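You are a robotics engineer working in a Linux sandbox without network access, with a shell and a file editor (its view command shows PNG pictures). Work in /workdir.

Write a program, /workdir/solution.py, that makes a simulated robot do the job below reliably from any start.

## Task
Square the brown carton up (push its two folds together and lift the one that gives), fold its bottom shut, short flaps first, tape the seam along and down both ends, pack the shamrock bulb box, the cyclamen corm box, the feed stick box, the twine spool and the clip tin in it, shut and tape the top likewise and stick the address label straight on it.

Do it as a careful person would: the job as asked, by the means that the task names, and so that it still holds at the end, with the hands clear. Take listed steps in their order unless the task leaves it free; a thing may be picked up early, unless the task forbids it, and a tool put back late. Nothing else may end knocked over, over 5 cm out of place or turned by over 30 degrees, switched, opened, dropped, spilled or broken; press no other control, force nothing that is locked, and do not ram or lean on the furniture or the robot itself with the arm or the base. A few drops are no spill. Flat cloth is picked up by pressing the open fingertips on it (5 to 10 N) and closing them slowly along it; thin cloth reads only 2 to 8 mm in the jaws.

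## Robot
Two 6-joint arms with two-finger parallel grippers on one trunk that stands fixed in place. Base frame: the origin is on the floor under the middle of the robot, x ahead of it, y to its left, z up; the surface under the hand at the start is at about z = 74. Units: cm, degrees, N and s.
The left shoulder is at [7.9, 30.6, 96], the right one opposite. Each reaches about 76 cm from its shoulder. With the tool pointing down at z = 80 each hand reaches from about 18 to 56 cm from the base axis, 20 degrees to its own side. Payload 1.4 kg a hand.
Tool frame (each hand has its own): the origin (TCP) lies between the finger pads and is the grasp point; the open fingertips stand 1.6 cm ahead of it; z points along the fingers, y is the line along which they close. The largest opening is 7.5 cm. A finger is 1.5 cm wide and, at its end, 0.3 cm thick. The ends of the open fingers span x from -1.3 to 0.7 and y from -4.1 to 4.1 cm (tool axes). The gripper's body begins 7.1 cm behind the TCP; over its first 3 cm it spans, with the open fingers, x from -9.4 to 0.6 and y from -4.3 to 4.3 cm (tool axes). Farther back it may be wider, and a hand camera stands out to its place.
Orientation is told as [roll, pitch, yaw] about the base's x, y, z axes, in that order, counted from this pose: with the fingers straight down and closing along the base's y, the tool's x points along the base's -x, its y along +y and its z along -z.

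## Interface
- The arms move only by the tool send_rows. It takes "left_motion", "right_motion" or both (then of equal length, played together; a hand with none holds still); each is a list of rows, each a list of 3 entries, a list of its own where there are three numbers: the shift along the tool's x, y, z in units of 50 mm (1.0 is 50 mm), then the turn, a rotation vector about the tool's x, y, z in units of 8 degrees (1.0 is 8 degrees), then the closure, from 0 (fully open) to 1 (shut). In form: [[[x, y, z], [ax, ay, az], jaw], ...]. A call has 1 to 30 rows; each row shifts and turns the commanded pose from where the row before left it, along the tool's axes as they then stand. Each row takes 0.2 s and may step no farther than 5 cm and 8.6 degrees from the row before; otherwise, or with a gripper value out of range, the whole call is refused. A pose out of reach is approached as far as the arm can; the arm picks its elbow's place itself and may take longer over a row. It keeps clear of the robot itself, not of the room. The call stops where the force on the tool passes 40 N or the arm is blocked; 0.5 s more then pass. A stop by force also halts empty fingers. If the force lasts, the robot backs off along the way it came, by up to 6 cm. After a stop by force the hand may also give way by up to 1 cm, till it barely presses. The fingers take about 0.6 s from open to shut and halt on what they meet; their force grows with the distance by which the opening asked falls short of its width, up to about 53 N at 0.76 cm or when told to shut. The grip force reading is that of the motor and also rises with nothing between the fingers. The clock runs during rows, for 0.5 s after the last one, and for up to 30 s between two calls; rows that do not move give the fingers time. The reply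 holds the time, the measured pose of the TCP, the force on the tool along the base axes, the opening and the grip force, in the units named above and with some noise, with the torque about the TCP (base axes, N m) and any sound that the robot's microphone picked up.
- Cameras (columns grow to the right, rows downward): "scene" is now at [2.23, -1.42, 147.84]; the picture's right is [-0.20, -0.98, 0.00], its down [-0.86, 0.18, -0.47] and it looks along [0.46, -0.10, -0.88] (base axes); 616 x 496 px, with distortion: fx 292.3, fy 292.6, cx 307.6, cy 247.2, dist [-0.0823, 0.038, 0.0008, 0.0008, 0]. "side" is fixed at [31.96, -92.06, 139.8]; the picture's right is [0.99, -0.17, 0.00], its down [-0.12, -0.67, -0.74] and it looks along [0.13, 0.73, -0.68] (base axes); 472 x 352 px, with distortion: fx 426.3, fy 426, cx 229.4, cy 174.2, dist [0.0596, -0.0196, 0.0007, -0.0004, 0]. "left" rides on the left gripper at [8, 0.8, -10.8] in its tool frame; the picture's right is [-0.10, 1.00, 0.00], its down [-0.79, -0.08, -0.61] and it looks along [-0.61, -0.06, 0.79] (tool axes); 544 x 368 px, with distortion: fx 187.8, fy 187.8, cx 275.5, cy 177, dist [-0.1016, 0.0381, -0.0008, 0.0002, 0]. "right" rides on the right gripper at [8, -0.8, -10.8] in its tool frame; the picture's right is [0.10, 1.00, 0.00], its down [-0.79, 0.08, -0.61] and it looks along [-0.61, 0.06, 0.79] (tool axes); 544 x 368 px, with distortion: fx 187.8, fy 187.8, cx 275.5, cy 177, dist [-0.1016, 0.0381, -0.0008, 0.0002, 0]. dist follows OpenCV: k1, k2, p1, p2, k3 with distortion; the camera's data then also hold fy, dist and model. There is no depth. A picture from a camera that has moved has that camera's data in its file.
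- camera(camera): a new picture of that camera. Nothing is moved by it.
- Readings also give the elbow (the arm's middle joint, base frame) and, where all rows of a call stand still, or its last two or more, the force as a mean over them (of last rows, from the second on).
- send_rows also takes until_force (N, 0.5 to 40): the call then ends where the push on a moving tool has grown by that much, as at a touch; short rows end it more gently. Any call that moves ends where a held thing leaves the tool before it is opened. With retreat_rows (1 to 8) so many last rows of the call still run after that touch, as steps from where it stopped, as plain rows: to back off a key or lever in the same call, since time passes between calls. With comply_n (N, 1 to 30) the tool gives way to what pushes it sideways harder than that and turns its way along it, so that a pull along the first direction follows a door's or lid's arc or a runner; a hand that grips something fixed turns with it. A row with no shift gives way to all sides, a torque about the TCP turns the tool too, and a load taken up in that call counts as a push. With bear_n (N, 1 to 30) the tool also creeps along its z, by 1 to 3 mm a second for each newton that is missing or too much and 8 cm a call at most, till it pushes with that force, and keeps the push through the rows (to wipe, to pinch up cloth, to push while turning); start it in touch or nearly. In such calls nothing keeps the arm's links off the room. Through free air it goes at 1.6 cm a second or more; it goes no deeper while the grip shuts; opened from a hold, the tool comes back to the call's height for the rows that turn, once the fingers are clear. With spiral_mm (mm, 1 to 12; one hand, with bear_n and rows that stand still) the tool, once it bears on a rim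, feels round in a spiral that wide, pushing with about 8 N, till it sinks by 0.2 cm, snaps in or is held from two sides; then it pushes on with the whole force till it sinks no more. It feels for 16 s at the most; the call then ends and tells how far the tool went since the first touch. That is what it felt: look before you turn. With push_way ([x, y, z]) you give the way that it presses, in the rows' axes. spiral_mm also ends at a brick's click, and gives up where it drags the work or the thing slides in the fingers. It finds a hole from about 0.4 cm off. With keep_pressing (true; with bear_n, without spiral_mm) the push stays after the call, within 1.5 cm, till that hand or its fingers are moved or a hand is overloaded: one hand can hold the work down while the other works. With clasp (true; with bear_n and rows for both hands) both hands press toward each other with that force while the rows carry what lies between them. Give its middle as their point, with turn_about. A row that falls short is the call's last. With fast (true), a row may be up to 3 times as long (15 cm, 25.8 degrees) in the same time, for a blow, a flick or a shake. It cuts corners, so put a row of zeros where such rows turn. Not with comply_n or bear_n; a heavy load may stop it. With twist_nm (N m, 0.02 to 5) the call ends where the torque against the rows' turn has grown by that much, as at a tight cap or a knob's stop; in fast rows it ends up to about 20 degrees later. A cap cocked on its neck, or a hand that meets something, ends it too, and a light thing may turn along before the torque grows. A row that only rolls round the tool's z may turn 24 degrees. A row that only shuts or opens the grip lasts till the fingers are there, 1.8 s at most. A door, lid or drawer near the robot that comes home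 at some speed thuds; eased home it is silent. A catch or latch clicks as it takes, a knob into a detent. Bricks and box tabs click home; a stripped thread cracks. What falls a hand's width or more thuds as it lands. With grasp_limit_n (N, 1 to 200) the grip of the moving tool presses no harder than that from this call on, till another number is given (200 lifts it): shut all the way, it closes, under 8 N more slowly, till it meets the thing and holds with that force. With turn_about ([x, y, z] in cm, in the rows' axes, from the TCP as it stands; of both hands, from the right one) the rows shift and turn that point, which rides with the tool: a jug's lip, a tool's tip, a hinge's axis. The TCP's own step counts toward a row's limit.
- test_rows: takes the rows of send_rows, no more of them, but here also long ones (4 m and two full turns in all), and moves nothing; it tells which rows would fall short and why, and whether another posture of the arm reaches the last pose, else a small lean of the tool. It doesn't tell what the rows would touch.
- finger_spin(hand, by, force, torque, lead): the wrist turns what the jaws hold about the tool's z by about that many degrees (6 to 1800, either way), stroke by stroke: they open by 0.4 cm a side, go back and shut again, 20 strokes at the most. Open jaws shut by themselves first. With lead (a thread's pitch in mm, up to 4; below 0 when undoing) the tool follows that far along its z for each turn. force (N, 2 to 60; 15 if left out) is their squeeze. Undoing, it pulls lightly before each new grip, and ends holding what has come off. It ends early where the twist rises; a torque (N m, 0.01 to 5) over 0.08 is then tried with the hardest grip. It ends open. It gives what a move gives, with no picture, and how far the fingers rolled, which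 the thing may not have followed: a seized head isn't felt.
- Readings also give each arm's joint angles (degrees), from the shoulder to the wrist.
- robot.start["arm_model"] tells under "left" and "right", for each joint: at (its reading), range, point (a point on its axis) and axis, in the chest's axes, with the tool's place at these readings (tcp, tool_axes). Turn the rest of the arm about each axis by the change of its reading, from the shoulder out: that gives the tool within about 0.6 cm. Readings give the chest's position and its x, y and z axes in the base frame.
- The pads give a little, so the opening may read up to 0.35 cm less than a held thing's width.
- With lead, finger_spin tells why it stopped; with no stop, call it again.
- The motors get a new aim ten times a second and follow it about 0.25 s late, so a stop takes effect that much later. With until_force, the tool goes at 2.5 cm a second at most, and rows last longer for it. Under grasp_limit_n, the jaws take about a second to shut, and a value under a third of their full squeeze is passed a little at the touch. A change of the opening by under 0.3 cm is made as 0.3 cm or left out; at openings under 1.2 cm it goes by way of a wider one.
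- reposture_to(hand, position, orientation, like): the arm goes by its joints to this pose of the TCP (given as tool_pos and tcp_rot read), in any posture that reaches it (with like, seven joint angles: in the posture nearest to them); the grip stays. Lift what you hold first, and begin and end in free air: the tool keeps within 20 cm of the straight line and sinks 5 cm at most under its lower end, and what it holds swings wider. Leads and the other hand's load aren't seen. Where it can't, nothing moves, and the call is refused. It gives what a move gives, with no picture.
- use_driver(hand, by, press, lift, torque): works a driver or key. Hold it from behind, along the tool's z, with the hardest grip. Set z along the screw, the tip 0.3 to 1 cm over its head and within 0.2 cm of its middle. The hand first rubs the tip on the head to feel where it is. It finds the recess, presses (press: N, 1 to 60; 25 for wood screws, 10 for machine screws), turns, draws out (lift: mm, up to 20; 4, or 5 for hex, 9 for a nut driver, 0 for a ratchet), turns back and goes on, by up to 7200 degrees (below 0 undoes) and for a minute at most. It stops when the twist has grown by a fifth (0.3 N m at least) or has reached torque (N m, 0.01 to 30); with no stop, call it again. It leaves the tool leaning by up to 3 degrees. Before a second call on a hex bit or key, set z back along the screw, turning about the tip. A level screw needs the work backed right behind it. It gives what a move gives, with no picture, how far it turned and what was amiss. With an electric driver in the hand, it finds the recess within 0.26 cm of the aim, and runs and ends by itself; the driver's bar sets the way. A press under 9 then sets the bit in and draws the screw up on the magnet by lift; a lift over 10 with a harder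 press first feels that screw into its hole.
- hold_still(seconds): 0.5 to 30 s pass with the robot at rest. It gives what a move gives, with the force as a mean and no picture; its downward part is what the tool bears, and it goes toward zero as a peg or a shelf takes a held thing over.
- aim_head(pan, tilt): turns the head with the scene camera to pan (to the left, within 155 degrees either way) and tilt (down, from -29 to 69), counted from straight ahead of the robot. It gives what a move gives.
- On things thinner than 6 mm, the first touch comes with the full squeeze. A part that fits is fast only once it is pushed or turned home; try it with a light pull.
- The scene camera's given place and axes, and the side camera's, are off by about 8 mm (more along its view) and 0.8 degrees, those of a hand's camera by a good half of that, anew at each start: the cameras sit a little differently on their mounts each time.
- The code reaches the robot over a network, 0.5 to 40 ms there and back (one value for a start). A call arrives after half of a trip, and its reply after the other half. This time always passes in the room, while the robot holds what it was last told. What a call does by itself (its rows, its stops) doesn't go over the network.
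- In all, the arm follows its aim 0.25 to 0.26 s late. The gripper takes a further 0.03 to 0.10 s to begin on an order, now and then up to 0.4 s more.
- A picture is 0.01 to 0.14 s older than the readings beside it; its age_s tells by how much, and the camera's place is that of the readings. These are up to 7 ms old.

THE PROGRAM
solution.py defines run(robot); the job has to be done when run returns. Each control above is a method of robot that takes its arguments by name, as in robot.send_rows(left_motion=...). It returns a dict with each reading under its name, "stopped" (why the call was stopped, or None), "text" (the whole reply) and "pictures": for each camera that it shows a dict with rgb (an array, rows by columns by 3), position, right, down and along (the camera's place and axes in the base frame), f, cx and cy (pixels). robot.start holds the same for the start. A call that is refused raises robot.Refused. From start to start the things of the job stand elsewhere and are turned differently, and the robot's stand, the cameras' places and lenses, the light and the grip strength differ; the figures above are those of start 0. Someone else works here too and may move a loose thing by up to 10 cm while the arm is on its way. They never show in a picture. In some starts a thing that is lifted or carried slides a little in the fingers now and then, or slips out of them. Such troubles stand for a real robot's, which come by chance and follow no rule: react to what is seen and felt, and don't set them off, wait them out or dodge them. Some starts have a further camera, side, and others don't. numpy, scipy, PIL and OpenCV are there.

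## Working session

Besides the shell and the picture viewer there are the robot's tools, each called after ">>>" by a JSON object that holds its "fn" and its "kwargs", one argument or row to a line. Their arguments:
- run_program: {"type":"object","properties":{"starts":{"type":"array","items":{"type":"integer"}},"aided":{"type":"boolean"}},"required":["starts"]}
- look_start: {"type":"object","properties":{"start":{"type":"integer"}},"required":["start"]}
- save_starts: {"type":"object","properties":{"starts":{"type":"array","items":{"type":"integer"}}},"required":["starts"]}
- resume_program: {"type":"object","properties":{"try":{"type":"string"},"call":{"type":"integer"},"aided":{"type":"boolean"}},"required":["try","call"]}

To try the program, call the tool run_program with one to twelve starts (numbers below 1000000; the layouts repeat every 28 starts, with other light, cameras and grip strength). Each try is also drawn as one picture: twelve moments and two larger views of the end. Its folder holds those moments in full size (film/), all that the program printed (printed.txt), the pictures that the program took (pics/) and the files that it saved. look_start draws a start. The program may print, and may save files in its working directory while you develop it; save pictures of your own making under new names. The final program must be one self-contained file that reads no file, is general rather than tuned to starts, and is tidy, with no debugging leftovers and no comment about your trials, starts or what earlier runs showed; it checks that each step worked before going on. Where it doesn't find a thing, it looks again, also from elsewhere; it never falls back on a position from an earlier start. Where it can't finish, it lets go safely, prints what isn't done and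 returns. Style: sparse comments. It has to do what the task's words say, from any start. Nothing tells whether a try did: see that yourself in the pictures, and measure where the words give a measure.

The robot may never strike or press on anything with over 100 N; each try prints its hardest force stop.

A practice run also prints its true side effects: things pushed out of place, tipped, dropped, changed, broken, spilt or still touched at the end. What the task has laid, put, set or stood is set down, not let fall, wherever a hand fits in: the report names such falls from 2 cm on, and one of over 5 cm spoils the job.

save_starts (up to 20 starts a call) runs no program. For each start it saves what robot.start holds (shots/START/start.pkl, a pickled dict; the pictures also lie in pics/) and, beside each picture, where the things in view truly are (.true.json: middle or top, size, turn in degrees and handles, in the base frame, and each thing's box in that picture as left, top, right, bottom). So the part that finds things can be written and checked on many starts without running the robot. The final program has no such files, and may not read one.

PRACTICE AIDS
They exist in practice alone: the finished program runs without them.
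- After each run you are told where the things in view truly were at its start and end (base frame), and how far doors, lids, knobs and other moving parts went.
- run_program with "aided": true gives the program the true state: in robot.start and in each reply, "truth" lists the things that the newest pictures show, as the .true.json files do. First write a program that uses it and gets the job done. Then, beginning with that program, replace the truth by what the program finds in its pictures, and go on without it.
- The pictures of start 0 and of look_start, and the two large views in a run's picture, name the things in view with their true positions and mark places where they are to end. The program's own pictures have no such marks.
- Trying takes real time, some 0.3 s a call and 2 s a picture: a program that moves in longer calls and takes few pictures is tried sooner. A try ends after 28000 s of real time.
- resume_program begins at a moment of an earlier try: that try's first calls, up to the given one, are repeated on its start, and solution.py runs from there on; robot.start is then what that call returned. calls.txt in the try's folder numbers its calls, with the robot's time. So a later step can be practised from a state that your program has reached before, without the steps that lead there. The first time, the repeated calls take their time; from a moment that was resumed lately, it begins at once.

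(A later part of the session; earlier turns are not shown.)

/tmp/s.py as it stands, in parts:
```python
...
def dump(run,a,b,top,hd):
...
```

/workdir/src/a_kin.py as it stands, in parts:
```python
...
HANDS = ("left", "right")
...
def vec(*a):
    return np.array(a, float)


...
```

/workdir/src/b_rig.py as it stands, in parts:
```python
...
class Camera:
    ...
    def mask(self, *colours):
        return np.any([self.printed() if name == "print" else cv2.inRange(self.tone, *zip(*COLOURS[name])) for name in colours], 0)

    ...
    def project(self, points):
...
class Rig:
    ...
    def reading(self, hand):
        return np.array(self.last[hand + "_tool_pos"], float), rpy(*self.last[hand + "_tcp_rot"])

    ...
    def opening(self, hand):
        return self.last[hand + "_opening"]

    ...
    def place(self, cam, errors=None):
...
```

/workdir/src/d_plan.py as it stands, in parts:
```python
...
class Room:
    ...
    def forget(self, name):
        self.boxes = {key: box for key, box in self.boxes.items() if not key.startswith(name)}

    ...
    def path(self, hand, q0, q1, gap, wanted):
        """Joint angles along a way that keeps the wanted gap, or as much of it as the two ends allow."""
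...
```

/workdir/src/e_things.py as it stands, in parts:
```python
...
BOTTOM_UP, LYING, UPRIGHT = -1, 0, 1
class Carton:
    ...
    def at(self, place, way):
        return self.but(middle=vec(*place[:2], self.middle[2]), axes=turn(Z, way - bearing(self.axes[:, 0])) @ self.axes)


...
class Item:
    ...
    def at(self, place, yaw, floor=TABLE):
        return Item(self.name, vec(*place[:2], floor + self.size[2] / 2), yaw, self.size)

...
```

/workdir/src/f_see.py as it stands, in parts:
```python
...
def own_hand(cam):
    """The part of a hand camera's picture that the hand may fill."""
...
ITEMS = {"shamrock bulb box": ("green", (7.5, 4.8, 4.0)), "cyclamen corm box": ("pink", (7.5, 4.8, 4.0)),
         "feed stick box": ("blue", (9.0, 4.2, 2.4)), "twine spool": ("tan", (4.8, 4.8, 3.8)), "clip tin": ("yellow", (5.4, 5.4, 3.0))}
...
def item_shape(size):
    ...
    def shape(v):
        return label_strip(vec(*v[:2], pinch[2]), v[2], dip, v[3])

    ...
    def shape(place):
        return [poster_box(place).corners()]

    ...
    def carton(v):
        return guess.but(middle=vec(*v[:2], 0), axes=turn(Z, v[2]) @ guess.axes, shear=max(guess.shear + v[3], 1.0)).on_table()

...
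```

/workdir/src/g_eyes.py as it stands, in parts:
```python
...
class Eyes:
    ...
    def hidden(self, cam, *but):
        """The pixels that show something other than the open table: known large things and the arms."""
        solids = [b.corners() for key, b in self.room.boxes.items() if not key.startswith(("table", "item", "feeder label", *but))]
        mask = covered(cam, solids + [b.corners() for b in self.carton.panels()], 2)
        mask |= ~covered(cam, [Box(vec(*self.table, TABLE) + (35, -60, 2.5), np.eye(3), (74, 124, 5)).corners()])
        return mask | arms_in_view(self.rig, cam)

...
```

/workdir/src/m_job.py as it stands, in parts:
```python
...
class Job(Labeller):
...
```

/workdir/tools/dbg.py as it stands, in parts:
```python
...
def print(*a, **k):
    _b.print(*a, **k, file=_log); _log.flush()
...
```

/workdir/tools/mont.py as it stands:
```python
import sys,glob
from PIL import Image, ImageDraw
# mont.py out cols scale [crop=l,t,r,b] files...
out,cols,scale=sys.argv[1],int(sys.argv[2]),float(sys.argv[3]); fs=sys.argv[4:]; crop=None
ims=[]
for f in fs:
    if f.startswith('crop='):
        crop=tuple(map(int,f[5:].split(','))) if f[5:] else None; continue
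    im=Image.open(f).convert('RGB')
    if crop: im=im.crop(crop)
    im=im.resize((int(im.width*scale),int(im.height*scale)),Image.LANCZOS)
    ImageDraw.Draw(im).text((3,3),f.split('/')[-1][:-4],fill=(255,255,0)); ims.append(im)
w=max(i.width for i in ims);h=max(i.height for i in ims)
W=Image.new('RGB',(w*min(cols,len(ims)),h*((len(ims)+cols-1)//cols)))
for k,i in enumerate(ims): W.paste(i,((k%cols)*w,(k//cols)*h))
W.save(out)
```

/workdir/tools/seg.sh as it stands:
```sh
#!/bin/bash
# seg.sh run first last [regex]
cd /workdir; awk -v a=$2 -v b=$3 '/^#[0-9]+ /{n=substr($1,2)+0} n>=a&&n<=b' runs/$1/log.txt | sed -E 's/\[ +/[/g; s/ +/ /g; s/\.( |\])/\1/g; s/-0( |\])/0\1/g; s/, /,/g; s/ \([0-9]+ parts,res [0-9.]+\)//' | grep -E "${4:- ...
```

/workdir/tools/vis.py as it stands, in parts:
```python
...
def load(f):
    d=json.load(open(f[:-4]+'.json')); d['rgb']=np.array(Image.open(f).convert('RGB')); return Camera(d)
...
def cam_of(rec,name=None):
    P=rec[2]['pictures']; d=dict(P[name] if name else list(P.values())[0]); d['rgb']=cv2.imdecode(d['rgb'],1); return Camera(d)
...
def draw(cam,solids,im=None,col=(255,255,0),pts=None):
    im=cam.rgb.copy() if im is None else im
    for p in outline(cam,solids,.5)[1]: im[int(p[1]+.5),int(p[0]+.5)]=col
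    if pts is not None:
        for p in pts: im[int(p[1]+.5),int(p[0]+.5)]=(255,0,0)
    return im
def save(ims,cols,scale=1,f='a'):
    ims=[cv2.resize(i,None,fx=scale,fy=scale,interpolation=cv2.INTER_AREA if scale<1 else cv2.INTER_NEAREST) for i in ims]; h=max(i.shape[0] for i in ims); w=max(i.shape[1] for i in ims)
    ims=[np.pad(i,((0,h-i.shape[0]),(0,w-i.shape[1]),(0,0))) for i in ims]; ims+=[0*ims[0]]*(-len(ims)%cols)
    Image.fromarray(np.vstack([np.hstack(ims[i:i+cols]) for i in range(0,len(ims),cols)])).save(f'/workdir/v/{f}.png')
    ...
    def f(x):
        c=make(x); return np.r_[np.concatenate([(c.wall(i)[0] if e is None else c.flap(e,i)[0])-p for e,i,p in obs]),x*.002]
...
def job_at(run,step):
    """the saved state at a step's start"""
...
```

```bash
cd /workdir; grep -n "STEP" runs/111_start2/log.txt | cut -c1-80 | sed -n 7,8p; W=175 tools/seg.sh 111_start2 300 426 'SEE|drop|lower|place|put|heard|>>|stow|Trouble' | grep -v "^ carton" | head -70
```

```text
328:=== STEP 6 packing at call 322 clock 748 cpu 40
426:=== STEP 7 folding the top flaps at call 423 clock 1024 cpu 50
#301 SEE carry<stand carton [51.1 -24.1 82.9] way -97.1 shear 90 fits 0.63/0.01
#310 SEE carry<stand carton [46.9 -16.8 79.3] way -92.0 shear 90 fits 0.69/0.00 0.61/0.00
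#313 SEE carry<bring carton [46.9 -16.8 79.3] way -91.9 shear 90 fits 0.76/0.00
#322 SEE carry<bring carton [43.2 -16.4 79.3] way -82.0 shear 90 fits 0.74/0.00
#327 SEE twine spool by right: [37.8 14.5 75.9] y-2 TRUE [37.2,14.4,75.9] y-153.0 t0
#332 780s go<stow | r p[42 -11.5 98.7] e[0.2 0 -0.4] a1 F[6 2 2] o4.71
#333 784s stow<pack | r p[38.8 -11.2 81.8] e[-0.1 -0.3 -0.3] a1 F[3 0 0] o4.71
#334 786s stow<pack | r p[39 -11 77.4] e[0.1 -0.1 0.1] a0 F[0 0 0] o4.68
#335 786s release<stow | r p[39.1 -10.9 77.4] e[0.2 0 0.1] a0 F[1 0 0] o5.88
#336 790s stow<pack | r p[41.9 -11.4 98.8] e[0 0.1 -0.3] a1 F[-6 -1 -3] o5.88
#337 SEE pack<attempt carton [42.9 -16.5 79.3] way -82.4 shear 90 fits 0.68/0.00
#339 SEE cyclamen corm box by right: [40.5 4.4 76 ] y19 TRUE [39.9,4.5,76.0] y-160.0 t0
#343 806s go<stow | r p[42.9 -21.5 99.3] e[-0.1 0.1 -0.1] a0 F[0 1 0] o4.68
#344 809s stow<pack | r p[40.4 -22.5 82.3] e[-0.1 0 -0.1] a0 F[2 1 0] o4.68
#345 812s stow<pack | r p[40.4 -22.4 78 ] e[0 0.1 0.4] a0 F[-1 -1 2] o4.68
#346 812s release<stow | r p[40.4 -22.4 77.8] e[-0.1 0 0.3] a0 F[-2 -1 1] o5.88
#347 816s stow<pack | r p[43.1 -21.5 99.1] e[0.2 0.1 -0.3] a0 F[0 0 0] o5.88
#348 SEE pack<attempt carton [42.8 -16.6 79.3] way -82.2 shear 90 fits 0.62/0.00
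#352 SEE feed stick box by left: [53.1 7.2 75.2] y60 TRUE [52.5,7.6,75.2] y-119.0 t0
#357 SEE feed stick box by left: [48.4 14.7 75.2] y63 TRUE [47.9,14.9,75.2] y-116.0 t0
#362 SEE feed stick box by right: [48.8 16.5 75.2] y67 TRUE [47.9,14.9,75.2] y-116.0 t0
#367 876s go<stow | r p[43.9 -21.2 97.9] e[0 0.2 -0.4] a1 F[1 0 -1] o4.14
#368 879s stow<pack | r p[45.1 -21.5 81.2] e[-0.3 0 -0.1] a1 F[-4 -2 0] o4.14
 >> #369 the right forearm leant on something,up to 6 N
#369 881s stow<pack | r p[47.6 -20.6 78.5] e[2.2 0.9 2 ] a5 F[-1 -1 3] o4.14
 >> #370 the right forearm leant on something,up to 6 N
#370 882s release<stow | r p[47.7 -20.6 78.5] e[2.3 0.9 2 ] a6 F[-1 -1 2] o5.34
 >> #371 the right forearm leant on something,up to 6 N
#371 885s stow<pack | r p[43.8 -21.5 98 ] e[-0.1 -0.1 -0.2] a0 F[4 2 2] o5.34
#372 SEE pack<attempt carton [42.8 -16.5 79.3] way -82.5 shear 90 fits 0.65/0.00
#376 SEE shamrock bulb box by left: [60.2 20.4 76 ] y-81 TRUE [59.7,20.5,76.0] y99.0 t0
#388 SEE shamrock bulb box by right: [35.7 4.5 76 ] y-6 TRUE [40.1,4.4,76.0] y178.0 t0
#390 SEE shamrock bulb box by right: [37 4.5 76 ] y-12 TRUE [40.1,4.4,76.0] y178.0 t0
#394 947s go<stow | r p[42.3 -11.5 98.9] e[-0.2 0 -0.4] a1 F[2 0 0] o4.8
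#395 950s stow<pack | r p[43.6 -11.1 82.3] e[-0.4 -0.2 0 ] a1 F[-4 -1 0] o4.68
#396 952s stow<pack | r p[44.3 -11 77.9] e[0.3 -0.1 0.4] a1 F[0 0 1] o4.68
#397 953s release<stow | r p[44.3 -10.9 77.9] e[0.3 -0.1 0.4] a1 F[0 0 0] o5.88
#398 956s stow<pack | r p[42.6 -11.5 98.8] e[0.1 0 -0.5] a0 F[-1 0 -2] o5.88
#399 SEE pack<attempt carton [42.9 -16 79.3] way -83.1 shear 90 fits 0.66/0.00
#403 SEE clip tin by left: [71.8 20.3 75.5] y-3 TRUE [71.7,20.4,75.5] y-76.0 t0
#414 SEE clip tin by right: [39.5 6.9 75.5] y-1 TRUE [39.8,6.8,75.5] y163.0 t0
#418 1014s go<stow | r p[42.2 -15.1 98.1] e[0 0.3 -0.2] a1 F[2 1 0] o5.13
#419 1017s stow<pack | r p[39.4 -15.8 81.2] e[-0.1 -0.2 -0.1] a0 F[2 0 -1] o5.13
#420 1019s stow<pack | r p[40.1 -16.1 79.2] e[0.6 -0.5 2.7] a3 F[-3 -3 11] o5.13
#421 1020s release<stow | r p[40.4 -15.9 78.9] e[1 -0.3 2.4] a3 F[-2 -3 10] o6.3
#422 1024s stow<pack | r p[42.2 -15.3 98.1] e[0 0 -0.2] a1 F[-5 -3 -3] o6.33
#423 SEE pack<attempt carton [42.8 -15.9 79.3] way -83.3 shear 90 fits 0.65/0.00
Trouble in folding the top flaps: a flap does not give.
```

```bash
cd /workdir; sed -n '/^def locate/,/^def find_roller/p' src/f_see.py; ls runs/111_start2/pics | tr '\n' ' ' | cut -c1-1500; python3 tools/mont.py v/a.png 2 1.2 runs/111_start2/pics/{388_right,389_scene,390_right,423_scene}.png
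```

```text
def locate(cam, shapes, guess, reach, turns, colours, others=(), ignore=None, least=0.6, cell=0.4):
    """Looks for a thing of these colours on the table. Gives its place and the number of the shape that fits best, or None twice."""
    free = ~own_hand(cam) if ignore is None else ~own_hand(cam) & ~ignore
    rough = np.float32((cam.mask(*colours) - 0.3 * cam.mask("table")) * free)
    score = rough + np.float32(0.7 * cam.mask(*others, *colours) * free)
    best = (0, None, None)
    for number, shape in enumerate(shapes):
        place, _ = search(cam, shape, np.array(guess, float), rough, reach, turns, cell * 1.5)
        place, fit = search(cam, shape, vec(*place[:2], guess[2]), score, 3.5, turns, cell)
        scale = np.clip(cam.K[0, 0] / np.linalg.norm(cam.pos - vec(*place[:2], TABLE)), 3, 8)
        place, _, seen = refine([cam], shape, place, colours + others, (1.5, 1.5, 10), (scale, 3, 2))
        body = covered(cam, shape(place))
        filled = (cam.mask(*colours) & body & free).sum() / max(1, (body & free).sum())
        if seen > 0.2 and filled > least and seen + fit - 0.05 * number > best[0]:
            best = (seen + fit - 0.05 * number, place, number)
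    return best[1:]


def item_shape(size):
    length, width, height = size
    if length == width:
        solid = prism(0 * Z, length / 2, height)
    elif length == height:
        solid = prism(0 * Z, length / 2, width) @ turn(X, 90)
    else:
        solid = Box(0 * Z, np.eye(3), size).corners()
    return lambda place: [solid @ turn(Z, place[2]).T + vec(*place[:2], TABLE + height / 2)]


def find_item(cam, name, near, reach, ignore=None, tumbled=False):
    """One that has tumbled may lie on its side."""
    colour, (a, b, c) = ITEMS[name]
    sizes = [(a, b, c), (a, c, b)][:1 + tumbled]
    turns = [0] if a == b and not tumbled else np.arange(-90, 90, 7.5)
    others, least = (("white", "print"), 0.12) if colour == "green" else (("white",), 0.3)
    place, face = locate(cam, map(item_shape, sizes), vec(*near[:2], 0), reach, turns, (colour,), others, ignore, least)
    return None if place is None else Item(name, vec(*place[:2], TABLE + sizes[face][2] / 2), place[2], sizes[face])


def gun_solids(middle, axes):
    """The handle, the roll, the tape from there to the roller, and the side plate."""
    handle = Box((-8.8, -1.65, 0), np.eye(3), (13.1, 2.3, 3.3)).corners()
    nose = np.vstack([prism(ROLLER, 1.25, 4.8, 12), prism(vec(7, 4.8, 0), 0.1, 4.8, 3)])
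    plate = np.vstack([prism(ROLLER - Z * 2.7, 1.25, 0.4, 12), prism(vec(-1.5, -1.65, -2.7), 2.2, 0.4, 8)])
    return [part @ axes.T + middle for part in (handle, prism(vec(3.9, 1, 0), 5.25, 4.8, 24), nose, plate)]


def lying_gun(place):
    return vec(*place[:2], TABLE + 2.9), turn(Z, place[2])


def find_gun(cam, near, reach, ignore=None):
    """From close above, only a part of the gun shows, so it has to lie about as expected."""
    most = 30 if cam.name in HANDS and reach < 20 else 180
    return locate(cam, [lambda place: gun_solids(*lying_gun(place))[:2]], near, reach, np.arange(-most, most + 1, 5), ("red", "tape"), ("warm",), ignore, 0.4)[0]


def find_roller(cam, middle, axes):
000_left.json 000_left.png 000_right.json 000_right.png 000_scene.json 000_scene.png 000_side.json 000_side.png 006_scene.json 006_scene.png 012_left.json 012_left.png 017_left.json 017_left.png 021_left.json 021_left.png 025_left.json 025_left.png 029_left.json 029_left.png 032_left.json 032_left.png 041_right.json 041_right.png 045_right.json 045_right.png 049_right.json 049_right.png 053_right.json 053_right.png 057_right.json 057_right.png 061_right.json 061_right.png 063_scene.json 063_scene.png 069_left.json 069_left.png 084_right.json 084_right.png 099_left.json 099_left.png 107_scene.json 107_scene.png 113_scene.json 113_scene.png 114_scene.json 114_scene.png 119_left.json 119_left.png 130_scene.json 130_scene.png 147_scene.json 147_scene.png 164_scene.json 164_scene.png 168_scene.json 168_scene.png 177_scene.json 177_scene.png 180_scene.json 180_scene.png 189_scene.json 189_scene.png 192_scene.json 192_scene.png 201_scene.json 201_scene.png 208_scene.json 208_scene.png 210_scene.json 210_scene.png 221_scene.json 221_scene.png 225_right.json 225_right.png 235_right.json 235_right.png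 239_scene.json 239_scene.png 248_scene.json 248_scene.png 250_scene.json 250_scene.png 259_scene.json 259_scene.png 266_scene.json 266_scene.png 268_right.json 268_right.png 273_scene.json 273_scene.png 300_right.json 300_right.png 301_scene.json 301_scene.png 305_scene.json 305_scene.png 314_scene.json 314_scene.png 317_scene.json 317_scene.png 326_scene.json 326_scene.png 329_left.json Traceback (most recent call last):
  File "/workdir/tools/mont.py", line 9, in <module>
    im=Image.open(f).convert('RGB')
       ~~~~~~~~~~^^^
    fp = builtins.open(filename, "rb")
FileNotFoundError: [Errno 2] No such file or directory: 'runs/111_start2/pics/388_right.png'
```

```bash
cd /workdir; W=200 tools/seg.sh 111_start2 383 393; cat > /tmp/v1.py <<'E'
exec(open('/workdir/tools/vis.py').read())
J,rs=job_at('111_start2',6)
def camat(i):
    c=cam_of(rs[i]); c.name=rs[i][1]['camera']; c.given=(c.pos,c.R)
    k=i
    while rs[k][0]=='camera': k-=1
    J.rig.last=rs[k][2]
    if c.name in HANDS: c.reading,c.opening=J.rig.reading(c.name),J.rig.opening(c.name)
    return J.rig.place(c)
ims=[]
for i,(x,y,a) in ((388,(35.7,4.5,-6)),(390,(37,4.5,-12))):
    c=camat(i); sh=item_shape(ITEMS['shamrock bulb box'][1])
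    im=draw(c,sh(vec(x,y,a))); im=draw(c,sh(vec(40.6,4.4,-2)),im,(0,255,255)); ims.append(im)
    m=np.zeros_like(c.rgb); m[c.mask('table')>0]=(0,70,0); m[c.mask('green')>0]=(0,255,0); m[c.mask('white','print')>0]=(255,255,255); m[own_hand(c)]=(90,0,0); ims.append(m)
save(ims,2,1.4)
E
python3 /tmp/v1.py
```

```text
#383 915s set_down<relay | l p[39.2 4.3 83.7] e[0 0.1 -0.4] a0 F[2 -2 -2] o5.94
#385 923s go<rest | l p[26.2 46 101.9] e[0.2 0 -0.1] a0 F[3 1 1] o5.94
#387 933s go<pick | r p[39.1 4.1 84.3] e[0 -0.1 0.2] a0 F[1 0 1] o7.02
#388 SEE shamrock bulb box by right: [35.7 4.5 76 ] y-6 TRUE [40.1,4.4,76.0] y178.0 t0
#389 934s go<pick | r p[34.8 4.6 83.6] e[0.1 0 -0.5] a0 F[1 1 0] o7.02
#390 SEE shamrock bulb box by right: [37 4.5 76 ] y-12 TRUE [40.1,4.4,76.0] y178.0 t0
#391 936s pick<pack | r p[35.9 5 77.5] e[-0.1 0.3 0.4] a0 F[-1 -1 1] o7.02
#392 939s pick<pack | r p[36 4.8 77.3] e[0 0.1 0.2] a0 F[0 0 0] o4.83
#393 940s pick<pack | r p[35.8 4.4 81.5] e[-0.2 -0.3 -0.6] a1 F[1 2 -2] o4.83
```

View /workdir/v/a.png

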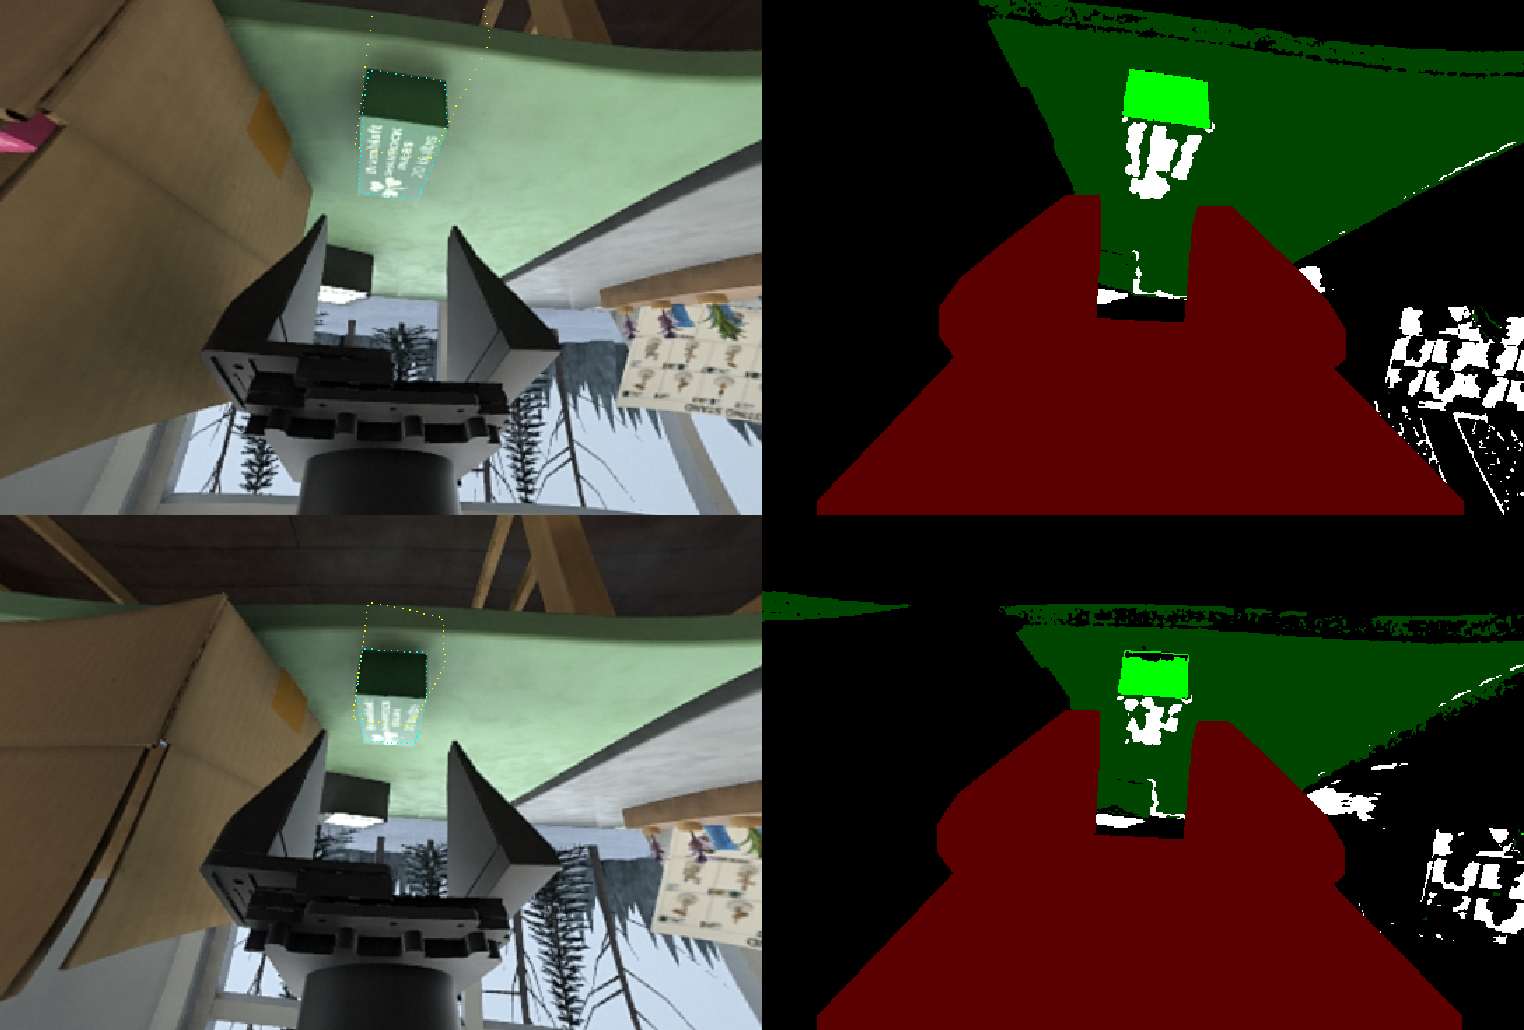

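```bash
cd /workdir; cat tools/offline.sh; sed -n 1,62p tools/dbg.py; ls tools | tail -12; sed -n 1,73p src/f_see.py; grep -n "ITEMS =" -A4 src/*.py
```

```text
#!/bin/bash
mkdir -p /tmp/o; cd /tmp/o; python3 -c "
import runpy
try: runpy.run_path('/workdir/solution.py')['run'](None)
except SystemExit: pass
"; cat log.txt

# ---- debugging helpers (development only)
import time as _time
np.set_printoptions(precision=2, suppress=True, linewidth=200)
_SKIP = ("_tool_pos","_tcp_rot","_ft_force","_torque","_opening","_gripper_force","_joint angles","_elbow","chest ","head pan","clock","joints allow","mean force","stops so far")
def extra(r):
    return " | ".join(l for l in r["text"].split("\n") if not any(s in l for s in _SKIP))
def show(rig, tag, hands=HANDS):
    r = rig.last
    for h in hands:
        p, R = rig.pose(h)
        print(f"#{Proxy.me.n} {tag} {h[0]} p{p.round(1)} e{(p-rig.goal[h][0]).round(1)} rpy{to_rpy(R).round(0)} er{rotvec(R@rig.goal[h][1].T).round(1)} F{rig.force(h).round(1)} m{margin(h,*rig.reading(h)):.0f} o{rig.opening(h)}")
    e = extra(r)
    if e or r["stopped"]: print("     >>", r["stopped"], e[:400])
def truth(rig, key="carton", full=False):
    out=[]
    for t in Proxy.me.newest.get("truth", []):
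        if key in t["name"]:
            n=t["name"].replace("brown carton","C")
            if full: print("   ", t)
            elif "now" in t: out.append(f"{n.replace(' bottom flap','-B').replace(' top flap','-T')}={t['now']:.0f}")
            else: out.append(f"{n}@{t.get('centre',t.get('top'))} y{t.get('yaw')} t{t.get('tilt')}")
    if out: print("     T:", "; ".join(out))
import builtins as _b
_log = open("log.txt", "w")
def print(*a, **k):
    _b.print(*a, **k, file=_log); _log.flush()
import pickle as _pk, traceback as _tb
class Proxy:
    """Records replies; on a resume, hands the recorded ones back first."""
    def __init__(self, robot, source=None, upto=0):
        self.robot, self.n, self.old, self.upto = robot, 0, [], upto
        self.out = open("rec.pkl", "wb"); self.source=source
        if source:
            with open(source + "/rec.pkl", "rb") as f:
                for _ in range(upto + 1): self.old.append(_pk.load(f))
            self.Refused = robot.Refused if robot else Exception
            self.start = self.unpack(self.old[0][2]); _pk.dump(self.old[0], self.out)
        else:
            self.Refused = robot.Refused
            self.start = robot.start; _pk.dump(("start", {}, self.pack(robot.start)), self.out)
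        Proxy.me = self; self.newest = self.start
    def pack(self, r):
        r = dict(r); r["pictures"] = {k: dict(v, rgb=cv2.imencode(".png", np.ascontiguousarray(v["rgb"]))[1]) for k, v in r.get("pictures", {}).items()}
        return r
    def unpack(self, r):
        r = dict(r); r["pictures"] = {k: dict(v, rgb=cv2.imdecode(v["rgb"], 1)) for k, v in r["pictures"].items()}
        return r
    def __getattr__(self, name):
        def call(**k):
            if self.n < self.upto:
                self.n += 1
                rec = self.old[self.n]
                if rec[0] != name: raise RuntimeError(f"replay differs at {self.n}: {rec[0]} vs {name}")
                for key in k:
                    if key.endswith("motion"):
                        a, b = ([r[0] + r[1] + [r[2]] for r in d.get(key, [])] for d in (k, rec[1]))
                        if np.shape(a) != np.shape(b) or np.abs(np.sum(a, 0) - np.sum(b, 0)).max() > 0.03: print("!! replay rows differ at", self.n)
                _pk.dump(rec, self.out)
                if self.n == self.upto: print("======== live from", self.n)
                self.newest = self.unpack(rec[2]); return self.newest
            if self.robot is None: raise SystemExit("end of record")
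rollfit.py
sc.sh
seg.sh
snd.py
sub.py
sum.sh
tables.pkl
tables.py
tr.sh
trace.py
vis.py
zoom.py


def sample(image, pixels):
    pixels = np.asarray(pixels, np.float32)
    return cv2.remap(np.asarray(image, np.float32), pixels[..., 0], pixels[..., 1], cv2.INTER_LINEAR)


def prism(middle, radius, height, sides=16):
    ring = np.array([heading(a) for a in np.arange(sides) * 360 / sides]) * radius
    return np.vstack([middle + ring + Z * height / 2, middle + ring - Z * height / 2])


def hulls(cam, solids, z):
    """For each convex solid, its outline on the plane and the numbers of the corners that make it."""
    first = 0
    for solid in solids:
        flat = cam.cast(solid, z)[:, :2]
        order = cv2.convexHull(flat.astype(np.float32), returnPoints=False).ravel()
        yield flat[order], order + first
        first += len(solid)


def outline(cam, solids, step):
    """Points on the solids' common outline, as weights of their corners, with their pixels and outward normals."""
    corners = np.vstack(solids)
    shapes = list(hulls(cam, solids, TABLE))
    weights, outs = [], []
    for flat, order in shapes:
        for a, b, edge in zip(order, np.roll(order, -1), np.roll(flat, -1, 0) - flat):
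            shares = np.arange(0.5, np.linalg.norm(corners[a] - corners[b]) / step + 0.2)
            part = np.zeros((len(shares), len(corners)))
            part[:, b] = shares / max(len(shares), 1)
            part[:, a] = 1 - part[:, b]
            weights.append(part)
            outs.append(np.tile(unit([edge[1], -edge[0], 1e-9]), (len(shares), 1)))
    weights, outs = np.vstack(weights), np.vstack(outs)
    points = cam.cast(weights @ corners, TABLE)
    free = (points - cam.pos) @ cam.R[:, 2] > 3
    for flat, _ in shapes:
        edges, to = np.roll(flat, -1, 0) - flat, (points + outs * 0.3)[:, None, :2] - flat
        free &= (edges[:, 0] * to[..., 1] - edges[:, 1] * to[..., 0]).min(1) < 0
    pixels = cam.project(points)
    along = cam.project(points + np.cross(Z, outs) * 0.1) - pixels
    normals = along[:, ::-1] * (-1, 1) / (np.linalg.norm(along, axis=1, keepdims=True) + 1e-9)
    free &= ((pixels > 5) & (pixels < np.array(cam.rgb.shape[1::-1]) - 6)).all(1)
    return weights[free], pixels[free], normals[free]


def borders(cam, solids, inside, outside, reach, step):
    """Finds the step from one colour to the other within some pixels of the outline."""
    weights, pixels, normals = outline(cam, solids, step)
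    if not len(pixels):
        return weights, pixels, normals, 0
    span = np.arange(-reach - 5, reach + 5.1, 0.5)
    lines = pixels[:, None] + normals[:, None] * span[:, None]
    kernel = np.r_[np.ones(6), np.zeros(9)][None] / 6
    match = np.minimum(cv2.filter2D(sample(inside, lines), -1, kernel), cv2.filter2D(sample(outside, lines), -1, kernel[:, ::-1]))
    match *= np.abs(span) <= reach
    blend = cv2.filter2D(sample(outside, lines) - sample(inside, lines), -1, np.sign(np.arange(-4.0, 5))[None]) / 8
    rows, at = np.arange(len(pixels)), np.argmax((match > 0.7) * (2 + blend - 0.4 * np.abs(span) / reach), 1)
    found = match[rows, at] > 0.7
    colours = sample(cam.smooth, lines)[rows[:, None], np.clip(at[:, None] + np.arange(-6, 7), 0, len(span) - 1)]
    before, after = colours[:, :2].mean(1, keepdims=True), colours[:, -2:].mean(1, keepdims=True)
    shares = ((colours - after) * (before - after)).sum(2) / (((before - after) ** 2).sum(2) + 1e-6)
    offsets = span[at] + 0.5 * (np.clip(shares[:, 2:-2], 0, 1).sum(1) - 4.5)
    return weights[found], (pixels + normals * offsets[:, None])[found], normals[found], len(pixels)


def misses(cam, solids, border):
    weights, pixels, normals, _ = border
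    return ((cam.project(weights @ np.vstack(solids)) - pixels) * normals).sum(1)


src/f_see.py:199:ITEMS = {"shamrock bulb box": ("green", (7.5, 4.8, 4.0)), "cyclamen corm box": ("pink", (7.5, 4.8, 4.0)),
src/f_see.py-200-         "feed stick box": ("blue", (9.0, 4.2, 2.4)), "twine spool": ("tan", (4.8, 4.8, 3.8)), "clip tin": ("yellow", (5.4, 5.4, 3.0))}
src/f_see.py-201-ROUND = ("twine spool", "clip tin")
src/f_see.py-202-LABEL = vec(11.4, 7.6, 0.02)
src/f_see.py-203-ROLLER = vec(14.15, -5.05, 0)
```

```bash
cd /workdir; cat > tools/itemset.py <<'E'
exec(open('/workdir/tools/vis.py').read())
import re,os
def recs(d):
    rs=[]
    with open(d+'/rec.pkl','rb') as f:
        while True:
            try: rs.append(pickle.load(f))
            except EOFError: return rs
K={c.__name__:c for c in (Box,Carton,Item,Arm)}
def live(o):
    if isinstance(o,dict) and '__kind' in o:
        x=object.__new__(K[o['__kind']]); x.__dict__.update({k:live(v) for k,v in o.items() if k!='__kind'}); return x
    if isinstance(o,dict): return {k:live(v) for k,v in o.items()}
    if type(o) in (list,tuple): return type(o)(live(v) for v in o)
    return o
out=[]
for d in sorted(sum((glob.glob(f'/workdir/runs/{r}_*') for r in sys.argv[1:]),[])):
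    rs=recs(d); states={int(f.split('state')[-1][:-4]):live(pickle.load(open(f,'rb'))) for f in glob.glob(d+'/state*.pkl')}
    rows=[]
    for l in open(d+'/log.txt'):
        m=re.match(r'#(\d+) SEE (.*?) by (\w+): (NOT FOUND|\[(.*?)\] y(\S+)) TRUE \[(.*?)\] y(\S+) t(\S+)',l)
        if m and m[2] in ITEMS: rows.append((int(m[1]),m[2],m[3],None if not m[5] else vec(*map(float,m[5].split()),float(m[6])),vec(*eval(m[7]),float(m[8])),float(m[9])))
    off=np.median([r[3][:2]-r[4][:2] for r in rows if r[3] is not None],0)
    for i,name,cn,seen,true,tilt in rows:
        s=states[max([k for k in states if 0<k<=i] or [sorted(states)[1]])]
        class FR: start=dict(rs[0][2])
        J=Job(FR()); vars(J).update(s['job']); vars(J.rig).update(s['rig']); vars(J.room).update(s['room'])
        c=cam_of(rs[i]); c.name=cn; c.given=(c.pos,c.R); k=i
        while rs[k][0]=='camera': k-=1
        J.rig.last=rs[k][2]
        if cn in HANDS: c.reading,c.opening=J.rig.reading(cn),J.rig.opening(cn)
        J.rig.place(c); true[:2]+=off
        J.room.forget('gun')
        if J.carton.stance!=UPRIGHT and i>sorted(states)[2]: J.carton=J.carton.at(vec(200,200),0)
        out.append(dict(run=os.path.basename(d),i=i,name=name,seen=seen,true=true,tilt=tilt,cam={k:v for k,v in vars(c).items() if k not in('smooth','tone')},hidden=np.packbits(J.hidden(c))))
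pickle.dump(out,open('/tmp/items.pkl','wb'))
for name in ITEMS:
  for hand in (0,1):
    R=[o for o in out if o['name']==name and (o['cam']['name'] in HANDS)==hand]; e=np.array([np.linalg.norm((o['seen']-o['true'])[:2]) for o in R if o['seen'] is not None])
    print(name,'hand' if hand else 'scene',len(R),'lost',len(R)-len(e),np.percentile(e,[50,90,100]).round(1),[(o['run'],o['i']) for o in R if o['seen'] is None or np.linalg.norm((o['seen']-o['true'])[:2])>1.3])
E
python3 tools/itemset.py 104 108 111; ls -la /tmp/items.pkl
```

```text
shamrock bulb box scene 70 lost 3 [0.2 0.4 0.5] [('108_start21', 65), ('108_start21', 76), ('108_start21', 87)]
shamrock bulb box hand 89 lost 4 [0.3 1.8 7.5] [('108_start21', 60), ('108_start21', 64), ('108_start21', 73), ('108_start21', 75), ('108_start21', 84), ('108_start21', 86), ('108_start21', 95), ('111_start19', 323), ('111_start2', 388), ('111_start2', 390), ('111_start27', 69), ('111_start27', 428), ('111_start5', 491)]
cyclamen corm box scene 75 lost 1 [0.1 0.2 0.4] [('108_start16', 58)]
cyclamen corm box hand 91 lost 1 [0.3 0.8 2.6] [('104_start17', 384), ('108_start1', 259), ('108_start1', 290), ('108_start16', 57), ('111_start7', 62)]
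feed stick box scene 66 lost 0 [0.1 0.2 0.4] []
feed stick box hand 99 lost 0 [0.3 0.8 2.6] [('104_start17', 295), ('104_start6', 396), ('108_start23', 311), ('111_start2', 362), ('111_start5', 423)]
twine spool scene 68 lost 0 [0.1 0.2 0.3] []
twine spool hand 63 lost 1 [0.3 0.7 1. ] [('108_start19', 51)]
clip tin scene 65 lost 0 [0.1 0.4 0.4] []
clip tin hand 71 lost 1 [0.3 0.6 1.2] [('111_start23', 370)]
-rw-r--r-- 1 agent agent 587513287 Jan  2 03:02 /tmp/items.pkl
```

```bash
cd /workdir; cat > tools/items.py <<'E'
exec(open('/workdir/tools/vis.py').read())
S=pickle.load(open('/tmp/items.pkl','rb'))
def camof(o):
    d=o['cam']; c=Camera(dict(rgb=d['rgb'],position=d['pos'],right=d['R'][:,0],down=d['R'][:,1],along=d['R'][:,2],f=1,cx=0,cy=0)); vars(c).update(d)
    return c,np.unpackbits(o['hidden'])[:c.rgb[...,0].size].reshape(c.rgb.shape[:2])>0
def picture(o,seen,r=75):
    c,h=camof(o); sh=item_shape(ITEMS[o['name']][1]); im=c.rgb.copy()
    t=vec(*o['true'][:2],o['true'][3]); im=draw(c,sh(t),im,(0,255,255))
    if seen is not None: im=draw(c,sh(vec(*seen[:2],seen[3])),im)
    u,v=np.clip(c.project(o['true'][:3]).astype(int),r,np.array(im.shape[1::-1])-r); im=im[v-r:v+r,u-r:u+r].copy()
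    cv2.putText(im,f"{o['run'][:3]}.{o['run'][9:]} {o['i']}",(2,10),0,.35,(255,0,0)); return im
E
cat > /tmp/v2.py <<'E'
exec(open('/workdir/tools/items.py').read())
B=[o for o in S if o['cam']['name'] in HANDS and (o['seen'] is None or np.linalg.norm((o['seen']-o['true'])[:2])>1.3)]
for o in B: print(o['run'],o['i'],o['name'],o['seen'],o['true'],o['tilt'])
save([picture(o,o['seen']) for o in B],7,1.45)
E
python3 /tmp/v2.py
```

```text
104_start17 295 feed stick box [ 37.2  21.9  75.2 -75. ] [ 37.8  19.4  75.2 -75. ] 0.0
104_start17 384 cyclamen corm box [29.2  2.1 76.  60. ] [  28.7    0.8   76.  -119. ] 0.0
104_start6 396 feed stick box [52.5 14.1 75.2 59. ] [  52.    12.6   75.2 -121. ] 0.0
108_start1 259 cyclamen corm box [32.1 29.8 76.  66. ] [30.9 27.5 76.  60. ] 0.0
108_start1 290 cyclamen corm box [31.7 28.8 76.  51. ] [30.9 27.5 76.  60. ] 0.0
108_start16 57 cyclamen corm box None [41.4  0.9 76.  93. ] 0.0
108_start19 51 twine spool None [42.6  6.6 75.9 12. ] 0.0
108_start21 60 shamrock bulb box [45.3  6.9 76.  -1. ] [  49.5    7.7   76.  -165. ] 0.0
108_start21 64 shamrock bulb box None [  49.5    7.7   76.  -165. ] 0.0
108_start21 73 shamrock bulb box [44.4  6.  76.  24. ] [  49.5    7.7   76.  -165. ] 0.0
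108_start21 75 shamrock bulb box None [  49.5    7.7   76.  -165. ] 0.0
108_start21 84 shamrock bulb box [42.2  5.8 76.  14. ] [  49.5    7.7   76.  -165. ] 0.0
108_start21 86 shamrock bulb box None [  49.5    7.7   76.  -165. ] 0.0
108_start21 95 shamrock bulb box None [  49.5    7.7   76.  -165. ] 0.0
108_start23 311 feed stick box [42.4 23.1 75.2 62. ] [41.6 21.7 75.2 59. ] 0.0
111_start19 323 shamrock bulb box [29.8  3.9 76.  13. ] [  33.5    5.1   76.  -160. ] 0.0
111_start2 362 feed stick box [48.8 16.5 75.2 67. ] [  48.1   14.7   75.2 -116. ] 0.0
111_start2 388 shamrock bulb box [35.7  4.5 76.  -6. ] [ 40.3   4.2  76.  178. ] 0.0
111_start2 390 shamrock bulb box [ 37.    4.5  76.  -12. ] [ 40.3   4.2  76.  178. ] 0.0
111_start23 370 clip tin None [ 55.7  26.   75.5 -61. ] 0.0
111_start27 69 shamrock bulb box [ 43.4   6.8  76.4 -31. ] [ 47.95   5.2   76.   163.  ] 0.0
111_start27 428 shamrock bulb box [38.1 24.2 76.  82. ] [37.65 22.1  76.   81.  ] 0.0
111_start5 423 feed stick box [32.1 34.3 75.2 74. ] [  31.8   32.    75.2 -107. ] 0.0
111_start5 491 shamrock bulb box [29.7  3.3 76.  12. ] [  33.8    4.5   76.  -160. ] 0.0
111_start7 62 cyclamen corm box [52.3  6.  76.  85. ] [ 51.8   3.8  76.  -94. ] 0.0
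```

View /workdir/v/a.png

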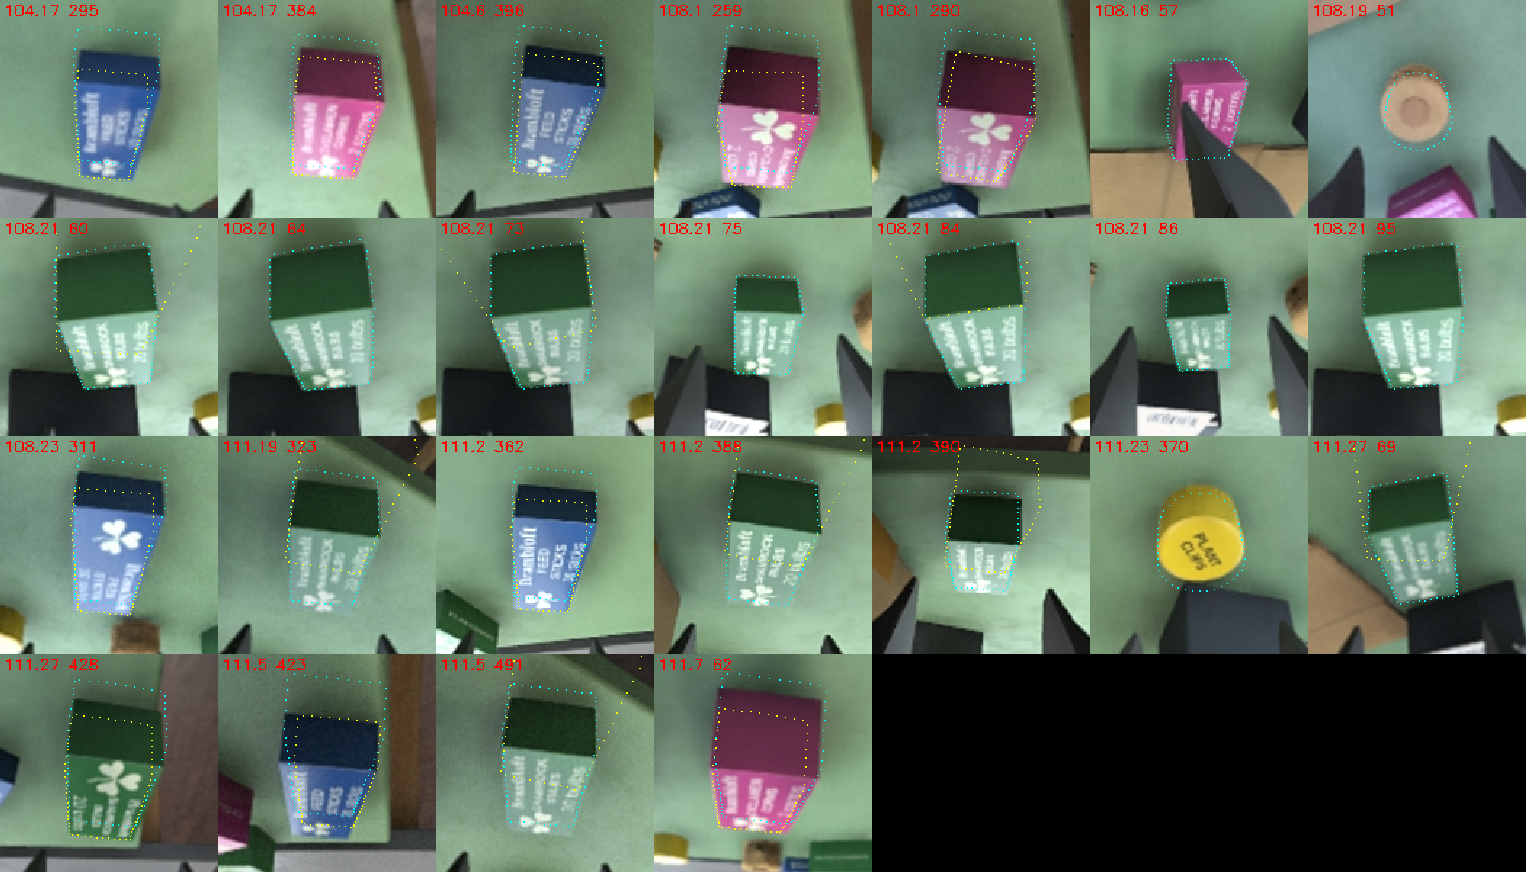

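```bash
cd /workdir; cat > /tmp/v3.py <<'E'
exec(open('/workdir/tools/items.py').read())
keys=[('108_start21',64),('108_start21',75),('111_start19',323),('111_start2',388),('111_start2',390),('111_start27',69),('111_start5',491),('108_start21',65)]
rows=[[],[],[],[]]
for o in S:
    if (o['run'],o['i']) in keys and 'shamrock' in o['name']:
        c,h=camof(o); r=75 if c.name!='scene' else 25; u,v=np.clip(c.project(o['true'][:3]).astype(int),r,np.array(c.rgb.shape[1::-1])-r)
        t=cv2.GaussianBlur(c.tone,(0,0),1.0)
        g=lambda a:np.dstack([np.uint8(np.clip(128+a*600,0,255))]*3)
        m=np.zeros_like(c.rgb); m[c.mask('table')>0]=(0,70,0); m[c.mask('green')>0]=(0,255,0); m[c.mask('white','print')>0]=(255,255,255); m[h]//=2; m[h,0]=100
        for k,im in enumerate((c.rgb,g(t[...,0]),g(t[...,0]-t[...,1]),m)): rows[k].append(cv2.resize(im[v-r:v+r,u-r:u+r],(150,150)))
save(sum(rows,[]),8,1.25)
E
python3 /tmp/v3.py
```

```text
(no output)
```

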